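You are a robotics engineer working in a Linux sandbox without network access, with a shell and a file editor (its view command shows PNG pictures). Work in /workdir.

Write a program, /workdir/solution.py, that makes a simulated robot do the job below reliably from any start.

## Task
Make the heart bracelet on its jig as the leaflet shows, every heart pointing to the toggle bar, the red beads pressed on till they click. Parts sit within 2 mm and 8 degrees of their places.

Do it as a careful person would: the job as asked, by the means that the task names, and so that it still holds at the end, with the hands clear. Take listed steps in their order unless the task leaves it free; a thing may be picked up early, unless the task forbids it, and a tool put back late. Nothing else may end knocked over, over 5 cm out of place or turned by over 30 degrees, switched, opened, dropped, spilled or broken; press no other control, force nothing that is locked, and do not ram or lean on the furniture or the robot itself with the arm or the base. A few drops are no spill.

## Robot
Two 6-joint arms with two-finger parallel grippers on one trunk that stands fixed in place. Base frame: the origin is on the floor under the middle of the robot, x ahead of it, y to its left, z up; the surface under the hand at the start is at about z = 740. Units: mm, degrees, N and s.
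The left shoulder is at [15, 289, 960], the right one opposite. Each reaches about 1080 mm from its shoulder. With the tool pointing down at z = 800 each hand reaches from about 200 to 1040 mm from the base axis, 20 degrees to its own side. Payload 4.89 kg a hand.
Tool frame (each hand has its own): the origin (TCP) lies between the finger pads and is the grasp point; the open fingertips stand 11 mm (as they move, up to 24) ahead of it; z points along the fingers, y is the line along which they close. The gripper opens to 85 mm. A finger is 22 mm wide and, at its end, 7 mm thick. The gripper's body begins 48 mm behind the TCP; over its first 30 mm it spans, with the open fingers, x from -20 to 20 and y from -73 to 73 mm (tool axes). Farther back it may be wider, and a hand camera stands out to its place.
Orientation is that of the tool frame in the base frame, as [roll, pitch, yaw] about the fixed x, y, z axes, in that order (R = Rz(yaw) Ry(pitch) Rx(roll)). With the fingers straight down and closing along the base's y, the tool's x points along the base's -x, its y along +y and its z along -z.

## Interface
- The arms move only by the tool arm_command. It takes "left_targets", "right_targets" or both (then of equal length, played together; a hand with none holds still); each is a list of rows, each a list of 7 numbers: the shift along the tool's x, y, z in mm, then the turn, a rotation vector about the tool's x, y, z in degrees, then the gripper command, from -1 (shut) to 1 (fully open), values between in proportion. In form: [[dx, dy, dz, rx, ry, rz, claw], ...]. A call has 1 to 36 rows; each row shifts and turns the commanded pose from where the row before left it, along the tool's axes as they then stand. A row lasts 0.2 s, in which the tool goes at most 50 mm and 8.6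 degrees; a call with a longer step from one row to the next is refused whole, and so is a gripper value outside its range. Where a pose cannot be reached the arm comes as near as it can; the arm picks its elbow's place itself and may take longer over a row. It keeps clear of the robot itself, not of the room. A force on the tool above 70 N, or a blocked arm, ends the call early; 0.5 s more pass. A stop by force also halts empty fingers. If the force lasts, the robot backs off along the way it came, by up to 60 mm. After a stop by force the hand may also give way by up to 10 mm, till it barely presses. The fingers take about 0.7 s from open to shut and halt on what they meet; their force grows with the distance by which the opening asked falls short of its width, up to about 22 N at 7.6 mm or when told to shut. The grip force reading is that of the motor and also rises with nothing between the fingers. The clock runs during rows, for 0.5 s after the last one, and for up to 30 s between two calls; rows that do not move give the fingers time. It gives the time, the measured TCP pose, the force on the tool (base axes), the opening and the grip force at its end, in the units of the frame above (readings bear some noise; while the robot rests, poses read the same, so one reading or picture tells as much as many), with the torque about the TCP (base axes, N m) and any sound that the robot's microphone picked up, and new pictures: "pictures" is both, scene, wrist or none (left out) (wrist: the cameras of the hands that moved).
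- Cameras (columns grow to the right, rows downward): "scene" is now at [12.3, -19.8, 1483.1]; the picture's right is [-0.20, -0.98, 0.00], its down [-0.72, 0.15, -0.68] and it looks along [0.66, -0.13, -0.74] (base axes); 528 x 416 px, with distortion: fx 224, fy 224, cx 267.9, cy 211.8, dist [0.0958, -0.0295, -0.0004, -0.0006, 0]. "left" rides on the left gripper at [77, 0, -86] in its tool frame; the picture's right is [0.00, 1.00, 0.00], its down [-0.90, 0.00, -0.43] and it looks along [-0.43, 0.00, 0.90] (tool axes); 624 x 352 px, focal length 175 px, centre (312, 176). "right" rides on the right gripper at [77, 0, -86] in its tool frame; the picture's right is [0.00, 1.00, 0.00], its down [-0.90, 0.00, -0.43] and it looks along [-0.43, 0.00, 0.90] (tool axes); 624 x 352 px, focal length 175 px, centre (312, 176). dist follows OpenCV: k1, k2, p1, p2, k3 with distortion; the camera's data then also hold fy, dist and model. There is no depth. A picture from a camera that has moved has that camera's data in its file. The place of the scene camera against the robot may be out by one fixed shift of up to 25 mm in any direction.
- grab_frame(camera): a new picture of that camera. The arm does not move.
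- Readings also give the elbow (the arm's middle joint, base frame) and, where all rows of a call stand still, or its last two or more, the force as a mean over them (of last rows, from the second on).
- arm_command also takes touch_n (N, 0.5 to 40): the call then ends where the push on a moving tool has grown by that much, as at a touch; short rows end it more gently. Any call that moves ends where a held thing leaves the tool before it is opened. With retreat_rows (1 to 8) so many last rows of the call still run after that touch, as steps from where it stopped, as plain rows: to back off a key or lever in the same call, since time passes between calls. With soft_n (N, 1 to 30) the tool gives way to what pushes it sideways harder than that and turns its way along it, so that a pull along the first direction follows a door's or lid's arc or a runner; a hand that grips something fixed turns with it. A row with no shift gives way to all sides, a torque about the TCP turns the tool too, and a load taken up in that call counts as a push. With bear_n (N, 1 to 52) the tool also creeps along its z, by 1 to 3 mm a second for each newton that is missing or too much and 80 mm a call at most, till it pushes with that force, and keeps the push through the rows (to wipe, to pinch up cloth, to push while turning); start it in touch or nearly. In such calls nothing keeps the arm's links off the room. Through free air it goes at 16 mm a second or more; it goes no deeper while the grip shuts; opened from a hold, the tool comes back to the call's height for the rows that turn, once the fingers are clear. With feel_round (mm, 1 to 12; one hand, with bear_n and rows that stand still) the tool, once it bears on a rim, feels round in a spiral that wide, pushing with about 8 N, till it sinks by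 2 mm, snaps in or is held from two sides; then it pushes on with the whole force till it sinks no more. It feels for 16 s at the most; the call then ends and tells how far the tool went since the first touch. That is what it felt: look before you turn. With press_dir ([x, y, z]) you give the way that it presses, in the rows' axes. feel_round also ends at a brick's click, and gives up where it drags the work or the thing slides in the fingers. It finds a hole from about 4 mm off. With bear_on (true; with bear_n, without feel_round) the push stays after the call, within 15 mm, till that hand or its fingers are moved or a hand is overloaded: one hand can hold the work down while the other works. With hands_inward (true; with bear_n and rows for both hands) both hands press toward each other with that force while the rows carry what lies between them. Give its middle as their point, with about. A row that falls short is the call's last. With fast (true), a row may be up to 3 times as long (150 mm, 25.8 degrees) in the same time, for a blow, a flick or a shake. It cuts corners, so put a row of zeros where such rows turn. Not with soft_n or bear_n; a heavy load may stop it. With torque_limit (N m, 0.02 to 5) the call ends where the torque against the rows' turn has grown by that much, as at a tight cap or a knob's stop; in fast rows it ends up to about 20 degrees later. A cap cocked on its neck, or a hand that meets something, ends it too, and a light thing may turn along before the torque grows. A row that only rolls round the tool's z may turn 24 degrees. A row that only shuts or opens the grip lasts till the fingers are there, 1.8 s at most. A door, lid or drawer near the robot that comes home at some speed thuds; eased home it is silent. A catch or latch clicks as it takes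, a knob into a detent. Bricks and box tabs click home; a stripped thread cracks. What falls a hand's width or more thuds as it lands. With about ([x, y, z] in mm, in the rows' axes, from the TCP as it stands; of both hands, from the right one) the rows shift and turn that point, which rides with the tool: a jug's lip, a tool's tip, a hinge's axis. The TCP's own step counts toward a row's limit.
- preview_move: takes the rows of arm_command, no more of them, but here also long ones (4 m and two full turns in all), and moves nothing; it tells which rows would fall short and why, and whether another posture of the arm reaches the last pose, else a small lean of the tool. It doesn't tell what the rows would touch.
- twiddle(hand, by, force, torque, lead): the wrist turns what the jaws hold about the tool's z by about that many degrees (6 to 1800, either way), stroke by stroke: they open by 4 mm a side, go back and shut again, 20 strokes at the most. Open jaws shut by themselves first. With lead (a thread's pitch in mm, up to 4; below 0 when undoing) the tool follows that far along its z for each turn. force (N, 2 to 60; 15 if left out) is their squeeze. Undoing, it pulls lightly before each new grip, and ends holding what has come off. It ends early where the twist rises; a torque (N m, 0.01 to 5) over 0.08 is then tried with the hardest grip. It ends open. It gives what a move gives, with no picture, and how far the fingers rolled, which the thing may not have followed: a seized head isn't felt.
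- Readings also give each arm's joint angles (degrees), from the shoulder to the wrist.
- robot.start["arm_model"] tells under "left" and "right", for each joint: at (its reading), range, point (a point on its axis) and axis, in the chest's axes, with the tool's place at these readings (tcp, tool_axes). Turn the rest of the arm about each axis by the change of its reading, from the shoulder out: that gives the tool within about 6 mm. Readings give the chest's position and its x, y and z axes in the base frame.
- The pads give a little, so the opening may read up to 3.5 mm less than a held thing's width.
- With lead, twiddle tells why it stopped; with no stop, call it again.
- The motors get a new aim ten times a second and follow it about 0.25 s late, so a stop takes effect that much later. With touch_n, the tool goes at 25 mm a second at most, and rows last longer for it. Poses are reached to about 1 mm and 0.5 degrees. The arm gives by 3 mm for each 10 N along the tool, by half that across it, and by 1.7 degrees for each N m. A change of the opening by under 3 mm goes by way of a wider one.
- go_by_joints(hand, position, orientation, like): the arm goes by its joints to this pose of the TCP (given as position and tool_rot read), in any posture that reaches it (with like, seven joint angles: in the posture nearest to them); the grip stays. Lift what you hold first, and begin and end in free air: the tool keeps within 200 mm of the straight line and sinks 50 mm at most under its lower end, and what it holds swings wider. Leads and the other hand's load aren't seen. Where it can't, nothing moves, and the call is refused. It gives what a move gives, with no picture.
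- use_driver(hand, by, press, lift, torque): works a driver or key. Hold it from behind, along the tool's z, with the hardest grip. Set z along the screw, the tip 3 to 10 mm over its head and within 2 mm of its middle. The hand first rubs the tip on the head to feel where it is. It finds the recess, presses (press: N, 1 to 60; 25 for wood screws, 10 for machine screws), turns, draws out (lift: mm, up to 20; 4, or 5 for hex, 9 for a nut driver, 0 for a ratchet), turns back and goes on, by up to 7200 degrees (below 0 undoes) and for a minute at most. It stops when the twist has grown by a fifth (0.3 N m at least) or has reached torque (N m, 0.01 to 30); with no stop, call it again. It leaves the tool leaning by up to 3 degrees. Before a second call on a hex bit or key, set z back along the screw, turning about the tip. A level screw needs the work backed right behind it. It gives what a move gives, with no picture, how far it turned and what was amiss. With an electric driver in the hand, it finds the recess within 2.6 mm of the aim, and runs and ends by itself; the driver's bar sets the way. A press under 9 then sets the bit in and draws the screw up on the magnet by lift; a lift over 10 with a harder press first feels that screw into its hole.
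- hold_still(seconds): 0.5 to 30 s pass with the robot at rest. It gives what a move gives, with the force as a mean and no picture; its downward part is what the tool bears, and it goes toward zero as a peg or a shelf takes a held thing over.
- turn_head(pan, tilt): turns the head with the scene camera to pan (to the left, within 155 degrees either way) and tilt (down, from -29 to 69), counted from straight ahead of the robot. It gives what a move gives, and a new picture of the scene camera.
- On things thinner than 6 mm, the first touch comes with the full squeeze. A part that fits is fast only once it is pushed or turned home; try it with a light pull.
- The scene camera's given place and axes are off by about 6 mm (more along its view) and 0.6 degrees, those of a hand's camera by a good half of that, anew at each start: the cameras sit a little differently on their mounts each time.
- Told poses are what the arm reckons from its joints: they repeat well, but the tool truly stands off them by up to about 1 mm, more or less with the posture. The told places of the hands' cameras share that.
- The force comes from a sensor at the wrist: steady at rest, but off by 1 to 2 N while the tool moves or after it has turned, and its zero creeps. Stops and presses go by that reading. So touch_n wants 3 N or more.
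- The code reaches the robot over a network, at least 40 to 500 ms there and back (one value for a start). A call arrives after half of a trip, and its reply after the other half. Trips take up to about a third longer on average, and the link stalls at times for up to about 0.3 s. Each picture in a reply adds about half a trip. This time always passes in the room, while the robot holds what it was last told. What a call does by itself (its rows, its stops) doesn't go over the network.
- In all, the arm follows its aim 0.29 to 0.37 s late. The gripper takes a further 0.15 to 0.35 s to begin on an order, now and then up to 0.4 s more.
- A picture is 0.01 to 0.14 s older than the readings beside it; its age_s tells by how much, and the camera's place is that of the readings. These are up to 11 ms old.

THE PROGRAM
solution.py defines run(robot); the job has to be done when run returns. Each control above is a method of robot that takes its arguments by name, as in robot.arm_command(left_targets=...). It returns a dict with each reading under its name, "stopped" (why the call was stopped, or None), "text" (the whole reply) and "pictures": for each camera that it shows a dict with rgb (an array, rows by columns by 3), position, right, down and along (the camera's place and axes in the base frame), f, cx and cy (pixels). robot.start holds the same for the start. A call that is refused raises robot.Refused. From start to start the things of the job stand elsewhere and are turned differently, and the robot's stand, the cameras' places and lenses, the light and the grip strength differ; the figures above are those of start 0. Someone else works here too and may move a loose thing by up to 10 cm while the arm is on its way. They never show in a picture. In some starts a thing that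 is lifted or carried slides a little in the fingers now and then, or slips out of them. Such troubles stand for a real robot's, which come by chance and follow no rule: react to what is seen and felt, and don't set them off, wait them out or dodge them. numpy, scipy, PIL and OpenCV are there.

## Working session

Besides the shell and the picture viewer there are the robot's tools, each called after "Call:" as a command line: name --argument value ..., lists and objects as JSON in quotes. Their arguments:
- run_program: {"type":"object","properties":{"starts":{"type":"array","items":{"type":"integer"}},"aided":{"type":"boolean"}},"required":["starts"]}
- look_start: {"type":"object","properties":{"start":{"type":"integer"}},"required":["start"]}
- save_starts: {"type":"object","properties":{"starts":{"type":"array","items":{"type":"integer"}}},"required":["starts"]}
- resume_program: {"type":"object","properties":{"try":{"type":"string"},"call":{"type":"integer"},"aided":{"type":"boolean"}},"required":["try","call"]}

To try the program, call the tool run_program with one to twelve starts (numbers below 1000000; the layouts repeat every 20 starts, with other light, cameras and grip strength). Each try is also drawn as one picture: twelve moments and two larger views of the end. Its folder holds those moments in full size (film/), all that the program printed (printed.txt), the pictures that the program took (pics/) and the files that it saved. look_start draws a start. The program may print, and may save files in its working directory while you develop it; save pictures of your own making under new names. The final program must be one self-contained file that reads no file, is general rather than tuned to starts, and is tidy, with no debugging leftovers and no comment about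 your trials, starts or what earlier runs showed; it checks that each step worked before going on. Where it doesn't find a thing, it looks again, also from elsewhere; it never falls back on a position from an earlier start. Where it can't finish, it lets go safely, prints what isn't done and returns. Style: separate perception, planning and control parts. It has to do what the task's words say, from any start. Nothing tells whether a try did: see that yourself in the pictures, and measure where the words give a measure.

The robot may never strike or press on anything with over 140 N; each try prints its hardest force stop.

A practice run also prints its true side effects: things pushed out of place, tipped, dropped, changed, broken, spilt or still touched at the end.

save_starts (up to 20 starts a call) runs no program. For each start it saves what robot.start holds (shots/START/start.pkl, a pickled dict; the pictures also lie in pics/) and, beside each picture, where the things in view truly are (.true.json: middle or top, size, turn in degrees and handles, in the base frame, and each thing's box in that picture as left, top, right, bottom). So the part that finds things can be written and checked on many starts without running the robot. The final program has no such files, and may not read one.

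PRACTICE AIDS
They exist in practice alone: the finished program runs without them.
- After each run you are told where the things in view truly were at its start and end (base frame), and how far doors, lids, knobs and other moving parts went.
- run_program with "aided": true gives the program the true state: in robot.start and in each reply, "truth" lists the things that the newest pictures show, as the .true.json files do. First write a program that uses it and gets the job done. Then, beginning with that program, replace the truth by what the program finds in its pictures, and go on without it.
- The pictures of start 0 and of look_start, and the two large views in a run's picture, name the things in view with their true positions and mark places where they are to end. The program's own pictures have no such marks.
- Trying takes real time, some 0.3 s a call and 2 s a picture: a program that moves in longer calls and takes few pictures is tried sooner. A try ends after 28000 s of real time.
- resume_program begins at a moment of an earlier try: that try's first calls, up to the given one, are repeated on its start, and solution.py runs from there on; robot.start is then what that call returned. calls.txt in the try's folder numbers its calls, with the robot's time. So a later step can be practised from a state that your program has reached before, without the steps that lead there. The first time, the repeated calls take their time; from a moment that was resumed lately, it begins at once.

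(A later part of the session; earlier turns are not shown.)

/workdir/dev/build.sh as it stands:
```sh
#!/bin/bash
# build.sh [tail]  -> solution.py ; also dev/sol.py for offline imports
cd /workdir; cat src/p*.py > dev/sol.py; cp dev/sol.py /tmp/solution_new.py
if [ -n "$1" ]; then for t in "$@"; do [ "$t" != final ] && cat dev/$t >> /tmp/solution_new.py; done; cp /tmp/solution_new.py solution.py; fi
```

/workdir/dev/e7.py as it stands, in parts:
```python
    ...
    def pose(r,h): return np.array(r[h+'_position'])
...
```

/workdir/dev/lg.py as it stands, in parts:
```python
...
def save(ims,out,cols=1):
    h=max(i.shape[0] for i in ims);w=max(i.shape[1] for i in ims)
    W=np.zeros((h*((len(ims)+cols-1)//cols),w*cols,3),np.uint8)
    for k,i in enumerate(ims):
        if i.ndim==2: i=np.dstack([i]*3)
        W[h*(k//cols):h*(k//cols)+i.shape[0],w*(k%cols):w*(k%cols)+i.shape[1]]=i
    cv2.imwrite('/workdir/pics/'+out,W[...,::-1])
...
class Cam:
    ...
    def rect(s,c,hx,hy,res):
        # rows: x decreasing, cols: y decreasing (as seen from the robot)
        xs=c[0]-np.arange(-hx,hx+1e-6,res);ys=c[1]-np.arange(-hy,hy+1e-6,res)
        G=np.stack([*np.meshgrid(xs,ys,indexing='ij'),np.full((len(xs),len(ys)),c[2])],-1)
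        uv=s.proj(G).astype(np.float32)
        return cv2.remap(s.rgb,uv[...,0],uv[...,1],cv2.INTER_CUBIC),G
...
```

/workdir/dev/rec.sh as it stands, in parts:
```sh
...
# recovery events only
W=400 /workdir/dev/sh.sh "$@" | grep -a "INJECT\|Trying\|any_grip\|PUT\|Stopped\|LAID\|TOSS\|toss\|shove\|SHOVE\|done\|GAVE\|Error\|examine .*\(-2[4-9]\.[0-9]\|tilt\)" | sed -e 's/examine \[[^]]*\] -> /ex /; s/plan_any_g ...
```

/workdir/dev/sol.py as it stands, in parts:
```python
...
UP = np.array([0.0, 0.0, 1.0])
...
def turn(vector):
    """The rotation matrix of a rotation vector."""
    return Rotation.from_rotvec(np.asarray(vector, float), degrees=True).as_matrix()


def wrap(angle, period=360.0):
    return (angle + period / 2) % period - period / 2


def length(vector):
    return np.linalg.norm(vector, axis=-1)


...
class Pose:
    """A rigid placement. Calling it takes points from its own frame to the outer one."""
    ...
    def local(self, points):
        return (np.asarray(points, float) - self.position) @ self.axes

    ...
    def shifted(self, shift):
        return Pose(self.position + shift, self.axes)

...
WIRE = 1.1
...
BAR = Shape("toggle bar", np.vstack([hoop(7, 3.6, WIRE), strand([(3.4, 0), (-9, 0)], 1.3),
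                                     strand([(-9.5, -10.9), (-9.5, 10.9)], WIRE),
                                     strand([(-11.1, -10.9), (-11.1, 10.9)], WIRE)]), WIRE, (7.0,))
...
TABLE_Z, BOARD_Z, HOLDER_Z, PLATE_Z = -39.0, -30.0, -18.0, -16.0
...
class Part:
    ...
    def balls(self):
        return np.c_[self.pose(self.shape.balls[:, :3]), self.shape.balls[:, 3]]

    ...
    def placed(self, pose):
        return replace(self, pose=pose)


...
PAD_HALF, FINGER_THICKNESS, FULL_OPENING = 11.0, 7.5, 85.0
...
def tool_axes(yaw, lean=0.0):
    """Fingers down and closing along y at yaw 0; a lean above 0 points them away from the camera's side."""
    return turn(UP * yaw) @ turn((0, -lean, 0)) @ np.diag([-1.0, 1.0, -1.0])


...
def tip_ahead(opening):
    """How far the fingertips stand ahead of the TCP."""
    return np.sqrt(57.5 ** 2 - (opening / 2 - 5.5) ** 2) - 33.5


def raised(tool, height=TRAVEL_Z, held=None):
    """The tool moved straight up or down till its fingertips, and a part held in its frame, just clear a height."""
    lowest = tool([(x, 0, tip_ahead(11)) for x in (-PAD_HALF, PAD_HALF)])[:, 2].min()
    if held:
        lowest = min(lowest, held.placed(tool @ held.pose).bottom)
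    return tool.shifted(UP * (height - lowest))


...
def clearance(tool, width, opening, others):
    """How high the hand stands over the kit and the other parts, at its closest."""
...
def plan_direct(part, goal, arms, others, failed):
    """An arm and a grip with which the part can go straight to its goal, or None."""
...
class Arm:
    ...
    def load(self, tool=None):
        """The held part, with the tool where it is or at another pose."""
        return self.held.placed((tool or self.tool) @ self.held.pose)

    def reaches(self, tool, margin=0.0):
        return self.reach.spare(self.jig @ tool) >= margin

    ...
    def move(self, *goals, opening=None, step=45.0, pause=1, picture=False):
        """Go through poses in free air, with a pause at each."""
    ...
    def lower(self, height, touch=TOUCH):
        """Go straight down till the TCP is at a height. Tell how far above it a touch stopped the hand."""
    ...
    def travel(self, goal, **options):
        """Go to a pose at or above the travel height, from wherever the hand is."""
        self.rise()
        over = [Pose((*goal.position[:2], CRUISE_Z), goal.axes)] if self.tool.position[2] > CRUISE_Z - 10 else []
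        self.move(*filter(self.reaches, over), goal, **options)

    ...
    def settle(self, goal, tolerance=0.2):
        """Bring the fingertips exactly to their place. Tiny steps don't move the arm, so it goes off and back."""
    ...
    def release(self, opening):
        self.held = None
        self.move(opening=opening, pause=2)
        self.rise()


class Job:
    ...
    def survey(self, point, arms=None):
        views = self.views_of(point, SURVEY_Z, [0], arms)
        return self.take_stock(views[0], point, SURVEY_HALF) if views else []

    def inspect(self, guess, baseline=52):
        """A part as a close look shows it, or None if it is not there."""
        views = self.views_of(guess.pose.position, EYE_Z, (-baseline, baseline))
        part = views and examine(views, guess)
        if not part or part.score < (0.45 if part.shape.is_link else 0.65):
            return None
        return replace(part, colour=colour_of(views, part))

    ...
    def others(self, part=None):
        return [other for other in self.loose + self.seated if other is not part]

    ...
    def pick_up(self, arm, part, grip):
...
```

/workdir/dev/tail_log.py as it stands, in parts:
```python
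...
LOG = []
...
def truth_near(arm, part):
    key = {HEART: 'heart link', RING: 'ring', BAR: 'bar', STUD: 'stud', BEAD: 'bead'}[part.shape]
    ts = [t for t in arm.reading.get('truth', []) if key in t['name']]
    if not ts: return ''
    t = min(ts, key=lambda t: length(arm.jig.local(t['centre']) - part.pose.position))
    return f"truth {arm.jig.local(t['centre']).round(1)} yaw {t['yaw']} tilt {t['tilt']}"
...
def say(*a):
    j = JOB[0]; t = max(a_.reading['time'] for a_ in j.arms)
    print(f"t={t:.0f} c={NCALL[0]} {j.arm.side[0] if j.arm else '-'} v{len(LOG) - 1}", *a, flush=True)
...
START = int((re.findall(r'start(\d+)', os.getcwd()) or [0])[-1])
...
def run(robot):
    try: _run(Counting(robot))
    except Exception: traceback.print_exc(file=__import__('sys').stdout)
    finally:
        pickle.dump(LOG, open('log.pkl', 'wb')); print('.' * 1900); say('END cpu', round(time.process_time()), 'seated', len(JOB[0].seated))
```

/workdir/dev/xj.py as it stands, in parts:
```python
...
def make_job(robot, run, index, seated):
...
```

View /workdir/runs/030_start102/film.png

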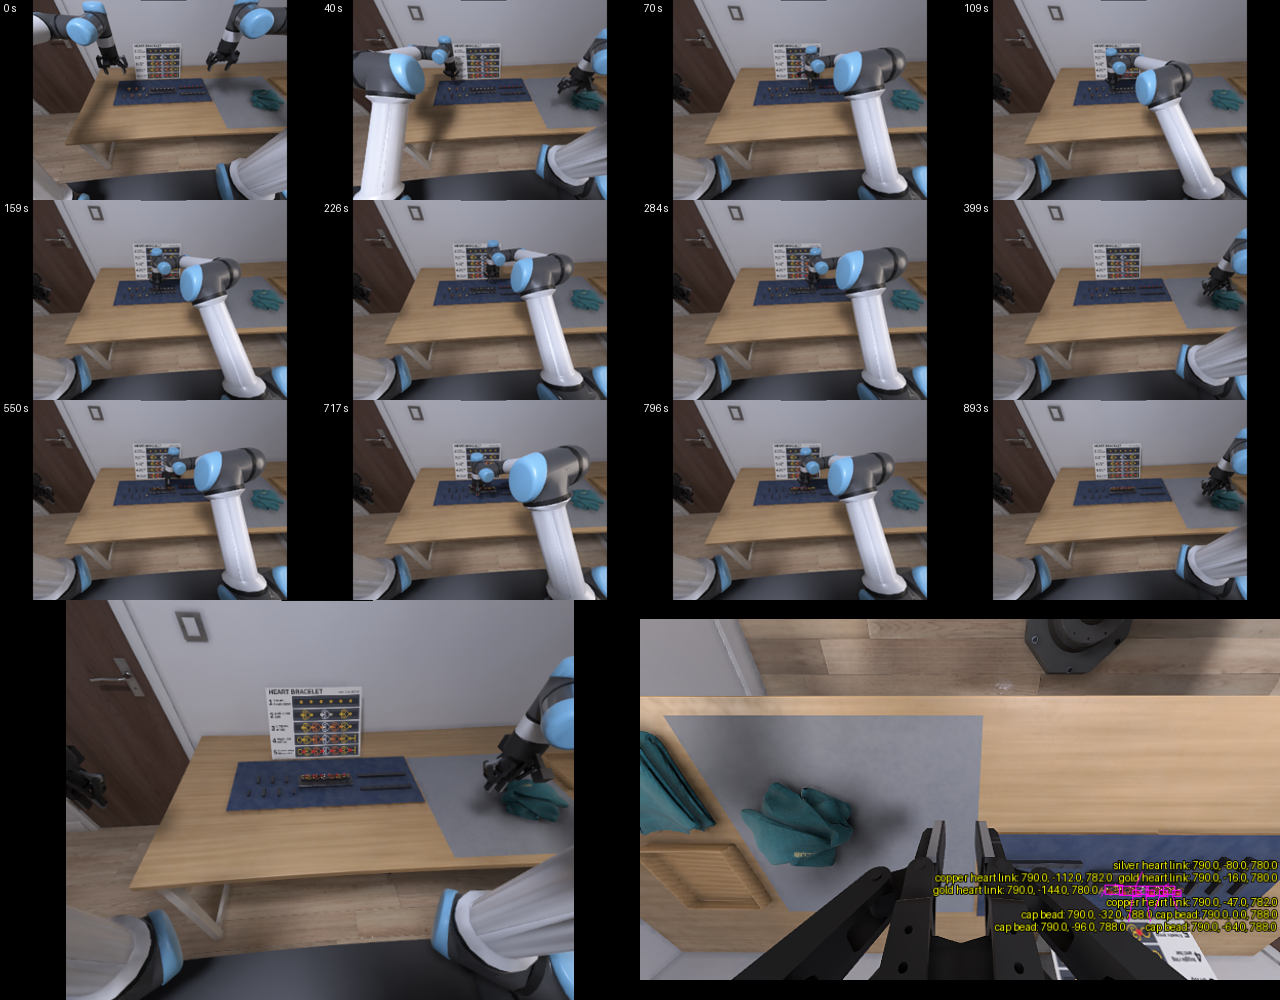

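```bash
cd /workdir; ls runs/030_start102 runs/030_start102/film; cat runs/030_start*/printed.txt | head -20
```

```text
runs/030_start102:
calls.txt
film
film.png
pics
printed.txt
solution.py

runs/030_start102/film:
00_0s.png
01_40s.png
02_70s.png
03_109s.png
04_159s.png
05_226s.png
06_284s.png
07_399s.png
08_550s.png
09_717s.png
10_796s.png
11_893s.png
The bracelet is done.
The bracelet is done.
The bracelet is done.
The bracelet is done.
```

```bash
cd /workdir; ls runs/030_start102/pics | tail -5; cat runs/030_start102/pics/$(ls runs/030_start102/pics | grep json | tail -1) | head -c 900; ls pics | head -60; sed -n 1,40p dev/lg.py
```

```text
497_right.png
498_right.json
498_right.png
499_right.json
499_right.png
{"position": [773.9, -115.0, 918.4], "right": [0.0038, 1.0, -0.0032], "down": [0.903, -0.0021, 0.4296], "along": [0.4295, -0.0045, -0.903], "f": 174.8, "cx": 312.0, "cy": 176.0, "age_s": 0.038}a.png
a3.png
a4.png
a5.png
a7.png
a7b.png
all_scene.png
b.png
c.png
leaf.png
import pickle, numpy as np, cv2
def load(run):
    return pickle.load(open(f'/workdir/runs/{run}/log.pkl','rb'))
def pic(r):
    return next(iter(r['pictures'].values()))
def save(ims,out,cols=1):
    h=max(i.shape[0] for i in ims);w=max(i.shape[1] for i in ims)
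    W=np.zeros((h*((len(ims)+cols-1)//cols),w*cols,3),np.uint8)
    for k,i in enumerate(ims):
        if i.ndim==2: i=np.dstack([i]*3)
        W[h*(k//cols):h*(k//cols)+i.shape[0],w*(k%cols):w*(k%cols)+i.shape[1]]=i
    cv2.imwrite('/workdir/pics/'+out,W[...,::-1])
def crop(im,u,v,w,h,s,rot=True):
    M=np.array([[1/s,0,u-w/2],[0,1/s,v-h/2]])
    o=cv2.warpAffine(im,M,(int(w*s),int(h*s)),flags=cv2.INTER_CUBIC|cv2.WARP_INVERSE_MAP)
    return o[::-1,::-1].copy() if rot else o
def proj(p,X):
    d=np.asarray(X,float)-p['position'];z=d@p['along']
    return np.stack([p['cx']+p['f']*(d@p['right'])/z,p['cy']+p['f']*(d@p['down'])/z],-1)
from scipy.spatial.transform import Rotation as Rot
np.set_printoptions(precision=2, suppress=True, linewidth=200)
class Cam:
    def __init__(s,p,corr=np.zeros(6),shift=np.zeros(3)):
        A=np.stack([p['right'],p['down'],p['along']],1)
        U,_,Vt=np.linalg.svd(A);A=U@Vt
        s.pos=p['position']+A@corr[:3]+shift; s.A=A@Rot.from_rotvec(corr[3:],degrees=True).as_matrix()
        s.f=p['f'];s.c=np.array([p['cx']-.5,p['cy']-.5]);s.rgb=p['rgb']
    def proj(s,X):
        d=(np.asarray(X,float)-s.pos)@s.A
        return s.c+s.f*d[...,:2]/d[...,2:]
    def onz(s,uv,z):
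        uv=np.asarray(uv,float)
        d=np.concatenate([(uv-s.c)/s.f,np.ones(uv.shape[:-1]+(1,))],-1)@s.A.T
        return s.pos+d*((z-s.pos[2])/d[...,2:])
    def rect(s,c,hx,hy,res):
        # rows: x decreasing, cols: y decreasing (as seen from the robot)
        xs=c[0]-np.arange(-hx,hx+1e-6,res);ys=c[1]-np.arange(-hy,hy+1e-6,res)
        G=np.stack([*np.meshgrid(xs,ys,indexing='ij'),np.full((len(xs),len(ys)),c[2])],-1)
        uv=s.proj(G).astype(np.float32)
        return cv2.remap(s.rgb,uv[...,0],uv[...,1],cv2.INTER_CUBIC),G
```

```bash
cd /workdir; cat > dev/endv.py <<'E'
"""endv.py pattern... : montage of the last overview picture of the jig in each run (seen as from the robot)"""
import sys,glob,json,os,cv2,numpy as np
sys.path.insert(0,'/workdir/dev'); import lg
J={0:(790,-130),7:(790,-130),1:(640,70),2:(790,-80),3:(690,20),4:(640,-80),6:(640,-80),10:(790,70),14:(790,70),11:(740,-130),15:(740,-130)}
J.update({k:(740,-80) for k in (5,8,9,13)}); J.update({k:(690,-30) for k in (12,16,17,18,19)})
ims=[]
for pat in sys.argv[1:]:
  for r in sorted(glob.glob('/workdir/runs/'+pat)):
    j=np.array([*J[int(r.split('start')[1])%20],784.])
    best=None
    for f in sorted(glob.glob(r+'/pics/*_left.json')+glob.glob(r+'/pics/*_right.json'))[::-1][:14]:
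        p=json.load(open(f)); pos=np.array(p['position'])
        if abs(pos[1]-j[1])<25 and pos[2]<930: best=f; break
    if not best: print('no view',r); continue
    p={k:np.array(v) for k,v in p.items()}; p['rgb']=cv2.imread(best[:-4]+'png')[...,::-1].copy()
    im,_=lg.Cam(p).rect(j,26,116,0.37); im=np.ascontiguousarray(im)
    cv2.putText(im,os.path.basename(r),(2,12),0,0.45,(0,255,0),1); ims.append(im)
lg.save(ims,'a.png',2)
E
python3 dev/endv.py '030*'
```

```text
(no output)
```

View /workdir/pics/a.png

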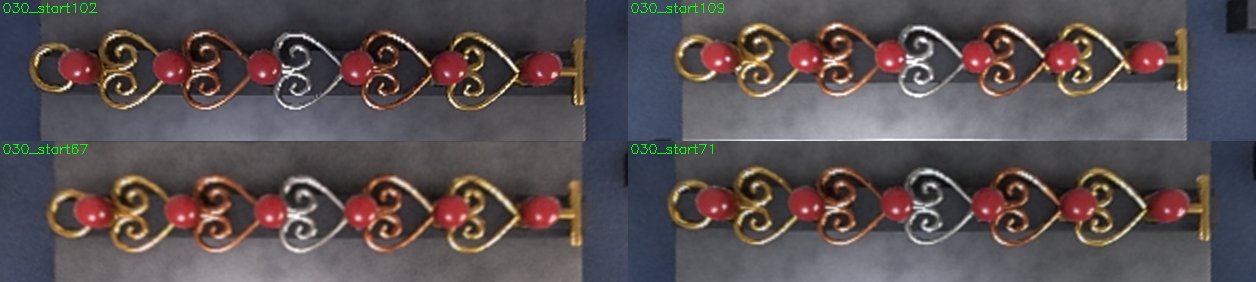

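View /workdir/pics/leaf.png

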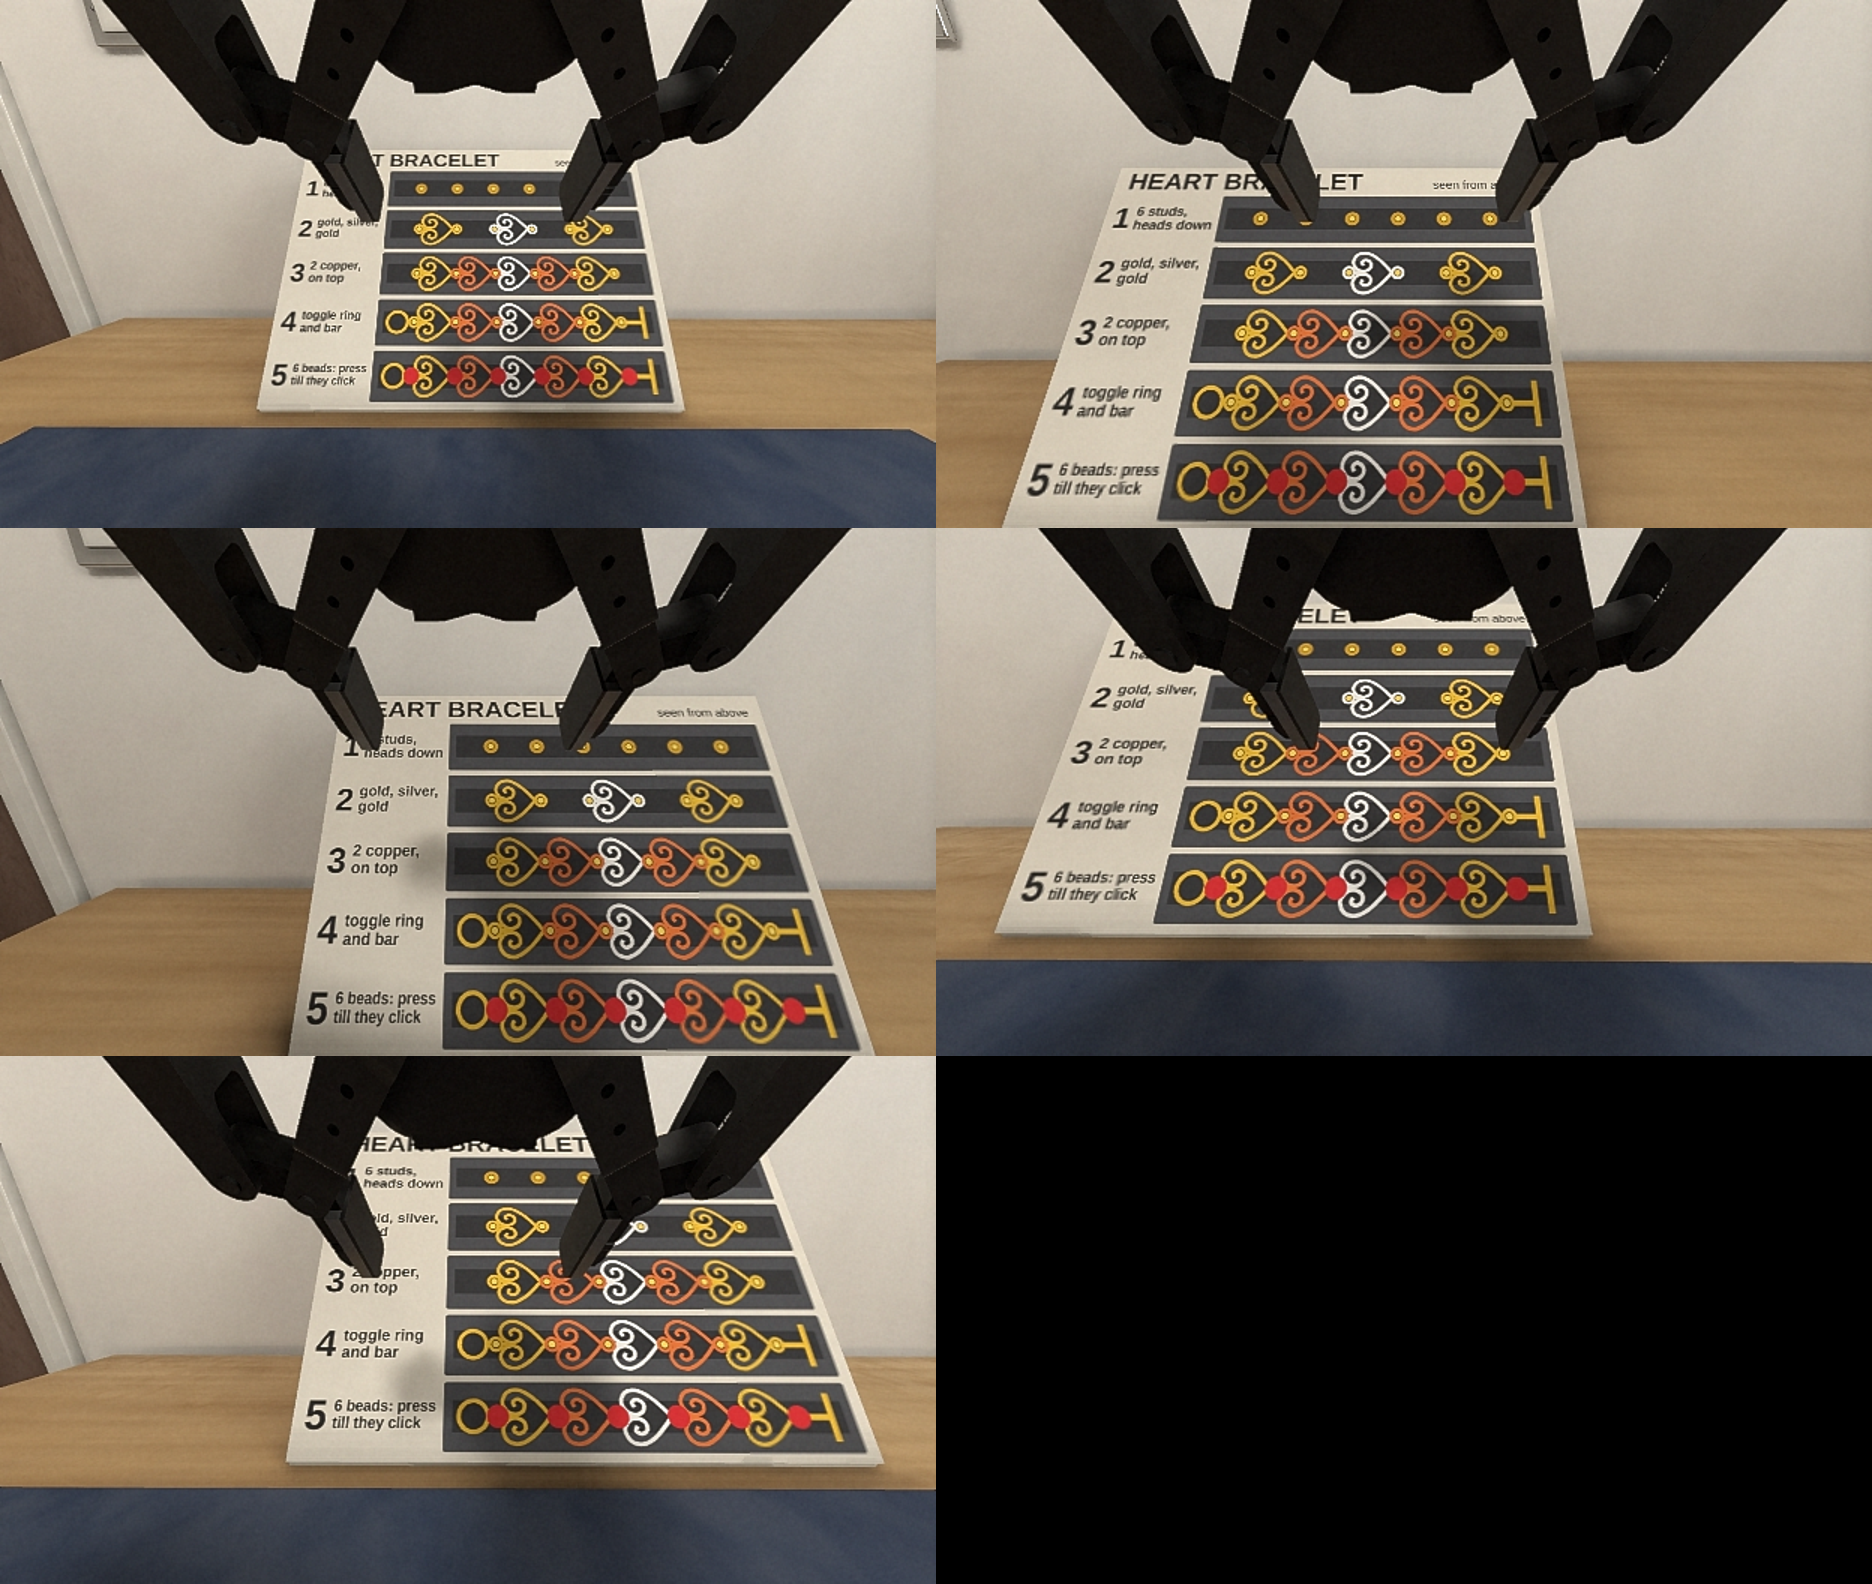

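```bash
cd /workdir; cp solution.py dev/fallback_030.py; for r in 026_start42 026_start45 026_start50 026_start56 019_start0 019_start30; do echo $r $(grep -ac Trying runs/$r/printed.txt) $(grep -a "held drift" runs/$r/printed.txt | awk '{for(i=1;i<NF;i++) if($i=="drift" && $(i+1)>1.2) n++} END{print n+0}'); done; grep -an "Trying" runs/026_start{42,45,50,56}/printed.txt | cut -c1-150; ls dev; cat dev/pl.py | head -30
```

```text
026_start42 2 0
026_start45 2 0
026_start50 0 0
026_start56 0 1
019_start0 1 2
019_start30 2 0
runs/026_start42/printed.txt:16:Trying again: the gold stud does not sit right
runs/026_start42/printed.txt:33:Trying again: the gold stud does not sit right
runs/026_start45/printed.txt:21:Trying again: the gold stud slipped out of the fingers
runs/026_start45/printed.txt:44:Trying again: the gold stud slipped out of the fingers
a1.py
a2.py
a3.py
a4.py
a5.py
a6.py
a7.py
a8.py
ba1.py
base.py
build.sh
c1.py
dl.py
ds.py
e1.py
e2.py
e3.py
e4.py
e5.py
e6.py
e7.py
endv.py
fallback_030.py
g1.py
j1.py
lg.py
mont.py
pl.py
rec.sh
sh.sh
sol.py
t1.py
t10.py
t11.py
t12.py
t2.py
t3.py
t4.py
t5.py
t6.py
t7.py
t8.py
t9.py
tail_log.py
v1.py
x1.py
x2.py
xj.py
xp.py
from dl import *
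class A:
    def __init__(s,side,J):
        st=pickle.load(open('/workdir/shots/0/start.pkl','rb'));s.side=side;s.reach=Reach(st,side);s.jig=Pose((*J,779))
    def reaches(s,t,margin=0): return s.reach.spare(s.jig@t)>=margin
def kit():
    L=[Part(STUD,'gold',Pose((-55,-160-36*k,-19))) for k in range(6)]+[Part(HEART,c,Pose((x,y,-16.9))) for c,x,y in (('gold',25,285),('silver',25,165),('gold',-55,195),('copper',25,225),('copper',-55,255))]
    L+=[Part(RING,'gold',Pose((-55,315,-16.9))),Part(BAR,'gold',Pose((-53,135,-16.9)))]+[Part(BEAD,'red',Pose((25,-160-36*k,-13))) for k in range(6)]
    return L
def desc(r): return r and f"{r[0].side} yl {yaw_and_lean(r[1].tool).round()} w{r[1].width:.1f} o{r[1].opening:.1f} bite {r[1].bite:.1f} ov {r[1].overlap:.1f} sk {r[1].skew:.2f} floor {r[1].on_floor}"
if __name__=='__main__':
  for J in ((790,70),):
    arms=[A('left',J),A('right',J)];L=kit();print(J)
    for k,g in enumerate(LEAFLET):
        r=plan_direct(L[k],g,arms,L[k+1:]+LEAFLET[:k],[])
        if k in(0,5,6,9,11,12,13,18) or not r: print('  ',g.name,desc(r))
    rng=np.random.default_rng(1)
    for k,pos in ((6,(-95,0,-28.9)),(6,(78,100,-28.9)),(8,(-30,-60,-14.9)),(11,(-95,200,-28.9)),(12,(-95,0,-28.9)),(12,(-50,0,-28.9)),(2,(-95,-200,-25.5)),(2,(-95,-100,-25.5)),(3,(-22,30,-11.5))):
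        for yaw in (5,70,140,-100):
            p=L[k].placed(Pose(pos,turn(UP*yaw)@turn((0,107*(k<6),0))));o=L[k+1:]+LEAFLET[:k]
            t=time.time();r=plan_any_grip(p,arms,o,[])
            d=r and plan_put_down(r[0],r[1].tool,in_hand(p,r[1].tool),r[1].width,o)
            print(p.name,pos,yaw,desc(r),d and f"-> {d[0]:.1f} {d[1][-1].position.round()} {yaw_and_lean(d[1][-1]).round()} tilt {p.placed(d[1][-1]@r[1].tool.inverse()@p.pose).tilt:.0f} h {d[1][0].position[2]:.0f}",f'{time.time()-t:.1f}s')
```

```bash
cd /workdir; cat > dev/x3.py <<'E'
def flat_tool(part, yaw, lean, u, floor):
    """Tool with the tip's lowest corner on the floor, and the contacts u behind it (horizontally, toward the hand)."""
    axes = tool_axes(yaw, lean); balls = part.balls; local = balls[:, :3] @ axes
    sides = [sg * local[:, 1] + balls[:, 3] for sg in (1, -1)]
    contacts = np.array([balls[side > side.max() - 0.15, :3].mean(0) for side in sides]); width = sides[0].max() + sides[1].max()
    mid = contacts.mean(0); ahead = turn(UP * yaw)[:, 0] * (np.sign(lean) or 1)
    corner = np.r_[(mid + u * ahead)[:2], floor]
    return Pose(corner - axes @ (PAD_HALF * np.sign(lean), 0, tip_ahead(width)), axes), width
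def trial(job, part, lean, u, squeeze, touch=3, hold=(2, 4, 8, 8), shake=True):
    arm = job.arm
    yaws = sorted([wrap(part.pose.yaw + k) for k in ((0, 180) if part.shape is not BAR else (0, 180))], key=lambda y: abs(wrap(y - (90 if lean < 0 else 60))))
    for yaw in yaws:
        tool, width = flat_tool(part, yaw, lean, u, BOARD_Z)
        if arm.reaches(tool) and arm.reaches(raised(tool)) and clearance(tool.shifted(UP * .5), width, width + 9, job.others(part)) > 0: break
    else: return say('no pose', lean, [(arm.reaches(flat_tool(part, y, lean, u, BOARD_Z)[0]), clearance(flat_tool(part, y, lean, u, BOARD_Z)[0], width, width + 9, job.others(part))) for y in yaws])
    out = [f'lean {lean} yaw {yaw:.0f} u {u} sq {squeeze} touch {touch} w {width:.1f}']
    try:
        arm.travel(raised(tool), opening=width + 9); arm.settle(tool.shifted(UP * 8), tolerance=0.35)
        out.append(f'left {arm.lower(tool.position[2] - 4, touch) - 4:.1f}')
        arm.move(opening=0 if squeeze is None else width - squeeze, pause=8); out.append(f'o {arm.opening} g {arm.reading[arm.side + "_grasp_force"]} Fz {arm.reading[arm.side + "_force"][2]}')
        arm.move(tool.shifted(UP * 7), step=5); out.append(f'up o {arm.opening}')
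        for h in hold:
            arm.reading = arm.robot.hold_still(seconds=h); out.append(f'{arm.opening}')
            if arm.opening < width - 4.5: break
        else:
            if shake:
                c = arm.commanded
                arm.move(c.shifted((0, 40, 0)), c, c.shifted((-30, 0, 0)), c, step=40); out.append(f'shaken {arm.opening}')
        arm.move(picture=True); out.append(truth_near(arm, part))
        arm.lower(tool.position[2])
    except Mishap as m: out.append('MISHAP ' + str(m)[:60])
    say('TRIAL', ' | '.join(out))
    for _ in range(2):
        try: arm.release(width + 9); break
        except Mishap: pass
def lay_flat(job, part, spot, yaw):
    part = job.inspect(part); job.loose = [p for p in job.loose if length(p.pose.position - part.pose.position) > 6]
    arm, grip = plan_direct(part, part, job.arms, job.others(part), [])
    job.pick_up(arm, part, grip)
    tool = Pose((*spot, 0), tool_axes(yaw)); arm.move(raised(tool, 25), step=25); arm.lower(BOARD_Z + 20)
    p = arm.load(); arm.release(grip.opening); job.lost = None
    return p.placed(Pose((*p.pose.position[:2], BOARD_Z + WIRE), yaw=p.pose.yaw))
def script(robot):
    job = make_job(robot, f'026_start{START}', 15, 0)
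    part = lay_flat(job, job.loose[8], (-100, 60), 90)
    for v in ((46, 2.5, None), (46, 2.5, 3), (46, 1.6, None), (46, 0.5, None), (0, 0, 3), (-55, 2, None), (-55, 2, 3), (-62, 2, None), (-62, 2, 3), (-68, 2, None), (-68, 4, None)):
        seen = job.inspect(part)
        if not seen:
            seen = job.inspect([p for p in job.survey(part.pose.position) + job.loose if p.shape is part.shape and p.pose.position[2] < -25][0])
        part = seen; job.loose = [p for p in job.loose if length(p.pose.position - part.pose.position) > 20]
        trial(job, part, *v)
E
dev/build.sh tail_log.py xj.py x3.py
```

```text
(no output)
```

Call:
resume_program --try "026_start56" --call 36 --aided true

```text
start 56: the program ran to its end; ended at 498 s after 144 calls; force stops 0; side effects: none; picture: runs/031_start56/film.png
truly, at the start (base frame, mm): link stud middle [635.0, -190.0, 765.0], turned -90.0 degrees; link stud middle [635.0, -226.0, 765.0], turned -90.0 degrees; link stud middle [635.0, -262.0, 765.0], turned -90.0 degrees; link stud middle [635.0, -298.0, 765.0], turned -90.0 degrees; link stud middle [635.0, -334.0, 765.0], turned -90.0 degrees; gold heart link middle [715.0, 255.0, 762.0], turned -180.0 degrees; copper heart link middle [715.0, 195.0, 762.0], turned -180.0 degrees; silver heart link middle [715.0, 135.0, 762.0], turned -180.0 degrees; copper heart link middle [635.0, 225.0, 762.0], turned -180.0 degrees; gold heart link middle [635.0, 165.0, 762.0], turned -180.0 degrees; toggle bar middle [637.0, 105.0, 762.0], turned -180.0 degrees; toggle ring middle [635.0, 285.0, 762.0], turned -180.0 degrees; cap bead middle [715.0, -190.0, 766.0], turned -90.0 degrees; cap bead middle [715.0, -226.0, 766.0], turned -90.0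 degrees; cap bead middle [715.0, -262.0, 766.0], turned -90.0 degrees; cap bead middle [715.0, -298.0, 766.0], turned -90.0 degrees
truly, at the end (base frame, mm): link stud middle [635.0, -187.0, 765.0], turned -90.0 degrees; link stud middle [635.0, -223.0, 765.0], turned -90.0 degrees; gold heart link middle [715.0, 258.0, 762.0], turned 180.0 degrees; copper heart link middle [715.0, 198.0, 762.0], turned 180.0 degrees; silver heart link middle [715.0, 138.0, 762.0], turned 180.0 degrees; copper heart link middle [635.0, 228.0, 762.0], turned 180.0 degrees; gold heart link middle [616.0, 89.0, 750.0], turned -91.0 degrees; toggle bar middle [636.0, 117.0, 759.0], turned 166.0 degrees; toggle ring middle [636.0, 288.0, 762.0], turned 180.0 degrees; cap bead middle [715.0, -187.0, 766.0], turned -90.0 degrees; cap bead middle [715.0, -223.0, 766.0], turned -90.0 degrees; cap bead middle [715.0, -259.0, 766.0], turned -90.0 degrees; cap bead middle [715.0, -295.0, 766.0], turned -90.0 degrees; bracelet jig middle [690.0, -27.0, 765.0], turned -90.0 degrees; work board middle [700.0, -27.0, 750.0], turned -90.0 degrees; leaflet middle [970.0, -30.0, 873.0], turned -90.0 degrees
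18.7,-28.9 yaw 88.6 tilt 0 s0.85] -> [gold heart -74.5,118.7,-28.9 yaw 88.5 tilt 0 s0.84] truth [-73.3 118.6 -29.2] yaw -91.0 tilt 0 cpu 0.1
t=495 c=142 l v33 no pose -68 [(False, np.float64(-12.826688585929285)), (np.True_, np.float64(-14.69972155300884))]
t=498 c=144 l v35 examine [gold heart -74.5,118.7,-28.9 yaw 88.5 tilt 0 s0.84] -> [gold heart -74.4,119.0,-28.9 yaw 88.7 tilt 0 s0.84] truth [-73.3 118.6 -29.2] yaw -91.0 tilt 0 cpu 0.1
t=498 c=144 l v35 no pose -68 [(False, np.float64(-12.826688585929285)), (np.True_, np.float64(-14.69972155300884))]
...............................................................................................................................................................................................................................................................................................................................................................................................................................................................................................................................................................................................................................................................................................................................................................................................................................................................................................................................................................................................................................................................................................................................................................................................................................................................................................................................................................................................................................................................................................................................................................................................................................................................................................................................................................................................................................................................................................................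.............................................................
t=498 c=144 l v35 END cpu 10 seated 0
```

```bash
cd /workdir; grep -a "TRIAL\|no pose\|examine\|Error\|heard" runs/031_start56/printed.txt | sed -e 's/examine \[[^]]*\] -> /ex /; s/ cpu.*//; s/np.float64//g' | cut -c1-260
```

```text
t=88 c=2 r v1 ex [gold heart -54.5,194.6,-16.9 yaw -0.3 tilt 0 s0.85] truth [-54.8 194.8 -17. ] yaw -180.0 tilt 0
t=124 c=15 l v3 ex [gold heart -100.3,53.6,-28.9 yaw 90.7 tilt 0 s0.85] truth [-99.4  52.7 -29.2] yaw -89.0 tilt 0
t=161 c=25 l v3 TRIAL lean 46 yaw 91 u 2.5 sq None touch 3 w 29.0 | left -0.2 | o 28.4 g 44.8 Fz 2.1 | up o 28.4 | 28.4 | 28.4 | 28.4 | 28.4 | MISHAP stopped in row 3 (left hand): the held thing left the tool; 
t=170 c=29 l v5 ex [gold heart -91.4,52.4,-33.9 yaw 94.0 tilt 46 s0.40] truth [-88.4  52.6 -29.2] yaw -97.0 tilt 0
t=177 c=32 l v8 ex [gold heart -88.9,53.0,-28.9 yaw 82.6 tilt 0 s0.86] truth [-88.4  52.6 -29.2] yaw -97.0 tilt 0
t=220 c=46 l v8 TRIAL lean 46 yaw 83 u 2.5 sq 3 touch 3 w 29.0 | left -0.1 | o 28.4 g 8.1 Fz 2.4 | up o 28.4 | 28.4 | 28.4 | 28.4 | 28.4 | shaken 28.4 | truth [-89.4  52.7 -22.2] yaw -97.0 tilt 1
t=229 c=50 l v10 ex [gold heart -89.8,52.9,-28.9 yaw 82.8 tilt 0 s0.84] truth [-89.4  52.7 -29.2] yaw -97.0 tilt 0
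t=270 c=62 l v10 TRIAL lean 46 yaw 83 u 1.6 sq None touch 3 w 29.0 | left -0.1 | o 28.4 g 44.6 Fz 2.2 | up o 28.4 | 28.4 | 28.4 | 28.4 | 28.4 | shaken 28.4 | truth [-89.4  52.7 -23.2] yaw -97.0 tilt 0
t=278 c=66 l v12 ex [gold heart -90.4,53.2,-28.9 yaw 82.9 tilt 0 s0.85] truth [-89.4  52.7 -29.2] yaw -97.0 tilt 0
t=317 c=77 l v12 TRIAL lean 46 yaw 83 u 0.5 sq None touch 3 w 29.0 | left -0.2 | o 28.7 g 44.9 Fz 2.7 | up o 28.7 | 28.7 | 28.7 | 28.7 | 28.7 | MISHAP stopped in row 6 (left hand): the held thing left the tool; 
t=325 c=81 l v14 ex [gold heart -88.3,57.6,-42.0 yaw 91.6 tilt 60 s0.12] truth [-88.4  86.6 -29.2] yaw -90.0 tilt 0
t=331 c=84 l v17 ex [gold heart -89.1,86.6,-28.9 yaw 90.0 tilt 0 s0.87] truth [-88.4  86.6 -29.2] yaw -90.0 tilt 0
t=372 c=96 l v17 TRIAL lean 0 yaw 90 u 0 sq 3 touch 3 w 29.0 | left -0.6 | o 26.1 g 0.9 Fz 5.9 | up o 26.1 | 26.1 | 26.1 | 26.1 | 26.1 | shaken 26.1 | truth [-89.4  85.7 -29.2] yaw -90.0 tilt 0
t=380 c=100 l v19 ex [gold heart -89.9,86.5,-28.9 yaw 90.2 tilt 0 s0.86] truth [-89.4  85.7 -29.2] yaw -90.0 tilt 0
t=418 c=110 l v19 TRIAL lean -55 yaw 90 u 2 sq None touch 3 w 29.0 | left -0.7 | o 28.4 g 44.7 Fz 3.2 | up o 28.4 | 28.4 | 28.4 | 28.4 | 28.4 | MISHAP stopped in row 7 (left hand): the held thing left the tool; 
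t=427 c=114 l v21 ex [gold heart -89.9,86.5,-28.9 yaw 90.2 tilt 0 s0.00] truth [-75.3  98.6 -29.2] yaw -99.0 tilt 0
t=433 c=117 l v24 ex [gold heart -76.0,99.3,-28.9 yaw 80.6 tilt 0 s0.85] truth [-75.3  98.6 -29.2] yaw -99.0 tilt 0
t=473 c=130 l v24 TRIAL lean -55 yaw -99 u 2 sq 3 touch 3 w 29.0 | left -0.1 | o 28.4 g 9.1 Fz 1.3 | up o 28.4 | 28.4 | 28.4 | 28.4 | 28.4 | MISHAP stopped in row 4 (left hand): the held thing left the tool; 
t=484 c=135 l v26 ex [gold heart -70.2,108.8,-63.3 yaw 83.3 tilt 39 s0.31] truth [-73.3 118.6 -29.2] yaw -91.0 tilt 0
t=489 c=138 l v29 ex [gold heart -74.4,118.6,-28.9 yaw 88.5 tilt 0 s0.84] truth [-73.3 118.6 -29.2] yaw -91.0 tilt 0
t=489 c=138 l v29 no pose -62 [(np.True_, (-12.352293225463908)), (np.True_, (-14.69965103939336))]
t=492 c=140 l v31 ex [gold heart -74.3,118.7,-28.9 yaw 88.6 tilt 0 s0.85] truth [-73.3 118.6 -29.2] yaw -91.0 tilt 0
t=492 c=140 l v31 no pose -62 [(np.True_, (-12.352293225463908)), (np.True_, (-14.69965103939336))]
t=495 c=142 l v33 ex [gold heart -74.5,118.7,-28.9 yaw 88.5 tilt 0 s0.84] truth [-73.3 118.6 -29.2] yaw -91.0 tilt 0
t=495 c=142 l v33 no pose -68 [(False, (-12.826688585929285)), (np.True_, (-14.69972155300884))]
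t=498 c=144 l v35 ex [gold heart -74.4,119.0,-28.9 yaw 88.7 tilt 0 s0.84] truth [-73.3 118.6 -29.2] yaw -91.0 tilt 0
t=498 c=144 l v35 no pose -68 [(False, (-12.826688585929285)), (np.True_, (-14.69972155300884))]
```

```bash
cd /workdir; python3 - <<'E'
p='dev/x3.py'; s=open(p).read()
s=s.replace('''                c = arm.commanded
                arm.move(c.shifted((0, 40, 0)), c, c.shifted((-30, 0, 0)), c, step=40); out.append(f'shaken {arm.opening}')
''','''                c = arm.commanded; h = raised(c, 10); arm.move(h, step=15); out.append(f'high {arm.opening}')
                for d, dy in (((0, -40, 0), 0), ((-25, 0, 0), 0), ((0, 0, 0), -25 * np.sign(yaw)), ((0, -50, 0), -20 * np.sign(yaw))):
                    arm.move(Pose(h.position + d, tool_axes(yaw + dy, lean)), h, step=25); out.append(f's{arm.opening}')
                arm.move(c, step=15)
''').replace('hold=(2, 4, 8, 8)','hold=(2,)')
s=s[:s.index('def script')]+'''def script(robot):
    job = make_job(robot, f'026_start{START}', 15, 0)
    part = lay_flat(job, job.loose[8], (-105, 10), 90)
    for v in VARIANTS:
        seen = job.inspect(part)
        if not seen or seen.score < 0.7:
            seen = job.inspect([p for p in job.survey(part.pose.position) + job.loose if p.shape is part.shape and p.pose.position[2] < -25][0])
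        part = seen; job.loose = [p for p in job.loose if length(p.pose.position - part.pose.position) > 20]
        trial(job, part, *v)
VARIANTS = [(46, 2.5, 3), (46, 1.6, 3), (-62, 2, 3), (-68, 2, 3), (-55, 2, 3), (46, 2.5, 2), (46, 1.6, None), (46, 2.5, None), (-62, 2, None), (-68, 2, None), (-55, 2, None), (38, 1.6, 3), (30, 1.2, 3)]
'''
open(p,'w').write(s)
p='dev/tail_log.py'; s=open(p).read()
s=s.replace("print('.' * 1900); say","say")
open(p,'w').write(s)
E
grep -n "print(" dev/tail_log.py | head -3; python3 - <<'E'
p='/workdir/dev/tail_log.py'; s=open(p).read()
s=s.replace("pickle.dump(LOG, open('log.pkl', 'wb')); say","pickle.dump(LOG, open('log.pkl', 'wb')); print(' ' * 2600); say")
open(p,'w').write(s)
E
dev/build.sh tail_log.py xj.py x3.py
```

```text
18:    print(f"t={t:.0f} c={NCALL[0]} {j.arm.side[0] if j.arm else '-'} v{len(LOG) - 1}", *a, flush=True)
69:                    if l.startswith('heard') and 'snap' not in l: print('   ', l)
```

Call:
resume_program --try "026_start50" --call 36 --aided true

```text
start 50: the program ran to its end; ended at 573 s after 241 calls; force stops 0; side effects: none; picture: runs/032_start50/film.png
truly, at the start (base frame, mm): gold heart link middle [815.0, 355.0, 762.0], turned -180.0 degrees; copper heart link middle [815.0, 295.0, 762.0], turned -180.0 degrees; silver heart link middle [815.0, 235.0, 762.0], turned -180.0 degrees; copper heart link middle [735.0, 325.0, 762.0], turned -180.0 degrees; gold heart link middle [735.0, 265.0, 762.0], turned -180.0 degrees; toggle bar middle [737.0, 205.0, 762.0], turned -180.0 degrees
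truly, at the end (base frame, mm): copper heart link middle [735.0, 325.0, 762.0], turned -180.0 degrees; gold heart link middle [685.0, 75.0, 750.0], turned -91.0 degrees; bracelet jig middle [790.0, 70.0, 765.0], turned -90.0 degrees; work board middle [800.0, 70.0, 750.0], turned -90.0 degrees; teal t-shirt middle [637.0, -720.0, 762.0], its own corners (two of the hem, then the upper outer ends) [[587.0, -743.0, 743.0], [641.0, -714.0, 742.0], [670.0, -782.0, 741.0], [593.0, -605.0, 741.0]], the middle of its top edge [682.0, -685.0, 742.0], 22% lying open; leaflet middle [1070.0, 70.0, 873.0], turned -90.0 degrees
                                                                                                                                                                                                                                                                                                                                                                                                                                                                                                                                                                                                                                                                                                                                                                                                                                                                                                                                                                                                                                                                                                                                                                                                                                                                                                                                                                                                                                                                                                                                                                                                                                                                                                                                                                                                                                            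                                                                                                                                                                                                                                                                                                                                                                                                                                                                                                                                                                                                                                                                                                                  
t=572 c=241 l v27 END cpu 4 seated 0
```

```bash
cd /workdir; grep -a "TRIAL\|no pose\|Error\|heard" runs/032_start50/printed.txt | sed -e 's/examine \[[^]]*\] -> /ex /; s/ cpu.*//; s/np.float64//g' | cut -c1-260
```

```text
t=155 c=35 l v3 TRIAL lean 46 yaw 90 u 2.5 sq 3 touch 3 w 29.0 | left -0.7 | o 28.4 g 9.5 Fz 3.4 | up o 28.4 | 28.4 | high 28.4 | s28.4 | s28.4 | s28.4 | s28.4 | truth [-105.     4.2  -22.3] yaw -90.0 tilt 0
t=192 c=53 l v5 TRIAL lean 46 yaw 89 u 1.6 sq 3 touch 3 w 29.0 | left -0.6 | o 28.7 g 8.4 Fz 1.1 | up o 28.7 | 28.7 | high 28.7 | s28.7 | s28.7 | s28.7 | s28.7 | truth [-104.     4.2  -22.3] yaw -90.0 tilt 1
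t=229 c=71 l v7 TRIAL lean -62 yaw 90 u 2 sq 3 touch 3 w 29.0 | left -0.1 | o 28.7 g 9.7 Fz 2.6 | up o 28.7 | 28.7 | high 28.7 | s28.7 | s28.7 | s28.7 | s28.7 | truth [-104.     4.2  -22.3] yaw -90.0 tilt 1
t=238 c=75 l v9 no pose -68 [(False, (0.0002784469911247811)), (np.False_, (0.0002784469911247811))]
t=270 c=91 l v11 TRIAL lean -55 yaw 90 u 2 sq 3 touch 3 w 29.0 | left -0.3 | o 28.7 g 11.0 Fz 4.0 | up o 28.7 | 28.7 | high 28.7 | s28.7 | s28.7 | s28.7 | s28.7 | truth [-105.     4.2  -23.3] yaw -90.0 tilt 0
t=307 c=109 l v13 TRIAL lean 46 yaw 90 u 2.5 sq 2 touch 3 w 29.0 | left -0.8 | o 28.4 g 3.8 Fz 1.9 | up o 28.4 | 28.4 | high 28.4 | s28.4 | s28.4 | s28.4 | s28.4 | truth [-104.     4.2  -21.3] yaw -90.0 tilt 0
t=345 c=128 l v15 TRIAL lean 46 yaw 89 u 1.6 sq None touch 3 w 29.0 | left -0.7 | o 28.7 g 41.9 Fz 2.5 | up o 28.7 | 28.7 | high 28.7 | s28.7 | s28.7 | s28.4 | s28.4 | truth [-104.     5.2  -22.3] yaw -91.0 tilt 0
t=384 c=147 l v17 TRIAL lean 46 yaw 89 u 2.5 sq None touch 3 w 29.0 | left -0.7 | o 28.4 g 41.6 Fz 2.6 | up o 28.4 | 28.4 | high 28.4 | s28.4 | s28.4 | s28.4 | s28.4 | truth [-104.     5.2  -22.3] yaw -91.0 tilt 0
t=421 c=165 l v19 TRIAL lean -62 yaw 89 u 2 sq None touch 3 w 29.0 | left -0.1 | o 28.7 g 41.8 Fz 1.7 | up o 28.7 | 28.7 | high 28.7 | s28.7 | s28.7 | s28.7 | s28.7 | truth [-104.     4.2  -22.3] yaw -91.0 tilt 1
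t=456 c=183 l v21 TRIAL lean -68 yaw -91 u 2 sq None touch 3 w 29.0 | left -0.4 | o 28.7 g 42.1 Fz 0.4 | up o 28.7 | 28.7 | high 28.7 | s28.7 | s28.7 | s28.7 | s28.7 | truth [-105.     5.2  -22.3] yaw -91.0 tilt 0
t=495 c=203 l v23 TRIAL lean -55 yaw 89 u 2 sq None touch 3 w 29.0 | left -0.4 | o 28.7 g 41.7 Fz 2.2 | up o 28.7 | 28.7 | high 28.7 | s28.7 | s28.7 | s28.7 | s28.7 | truth [-104.     4.2  -22.3] yaw -91.0 tilt 1
t=533 c=221 l v25 TRIAL lean 38 yaw 89 u 1.6 sq 3 touch 3 w 29.0 | left -0.7 | o 28.4 g 6.3 Fz 1.8 | up o 28.4 | 28.4 | high 28.4 | s28.4 | s28.4 | s28.4 | s28.4 | truth [-105.     5.2  -22.3] yaw -91.0 tilt 0
t=569 c=239 l v27 TRIAL lean 30 yaw 89 u 1.2 sq 3 touch 3 w 29.0 | left -0.7 | o 28.4 g 7.6 Fz 2.3 | up o 28.4 | 28.4 | high 28.4 | s28.4 | s28.4 | s27.1 | s26.7 | truth [-105.     5.2  -23.3] yaw -91.0 tilt 4
```

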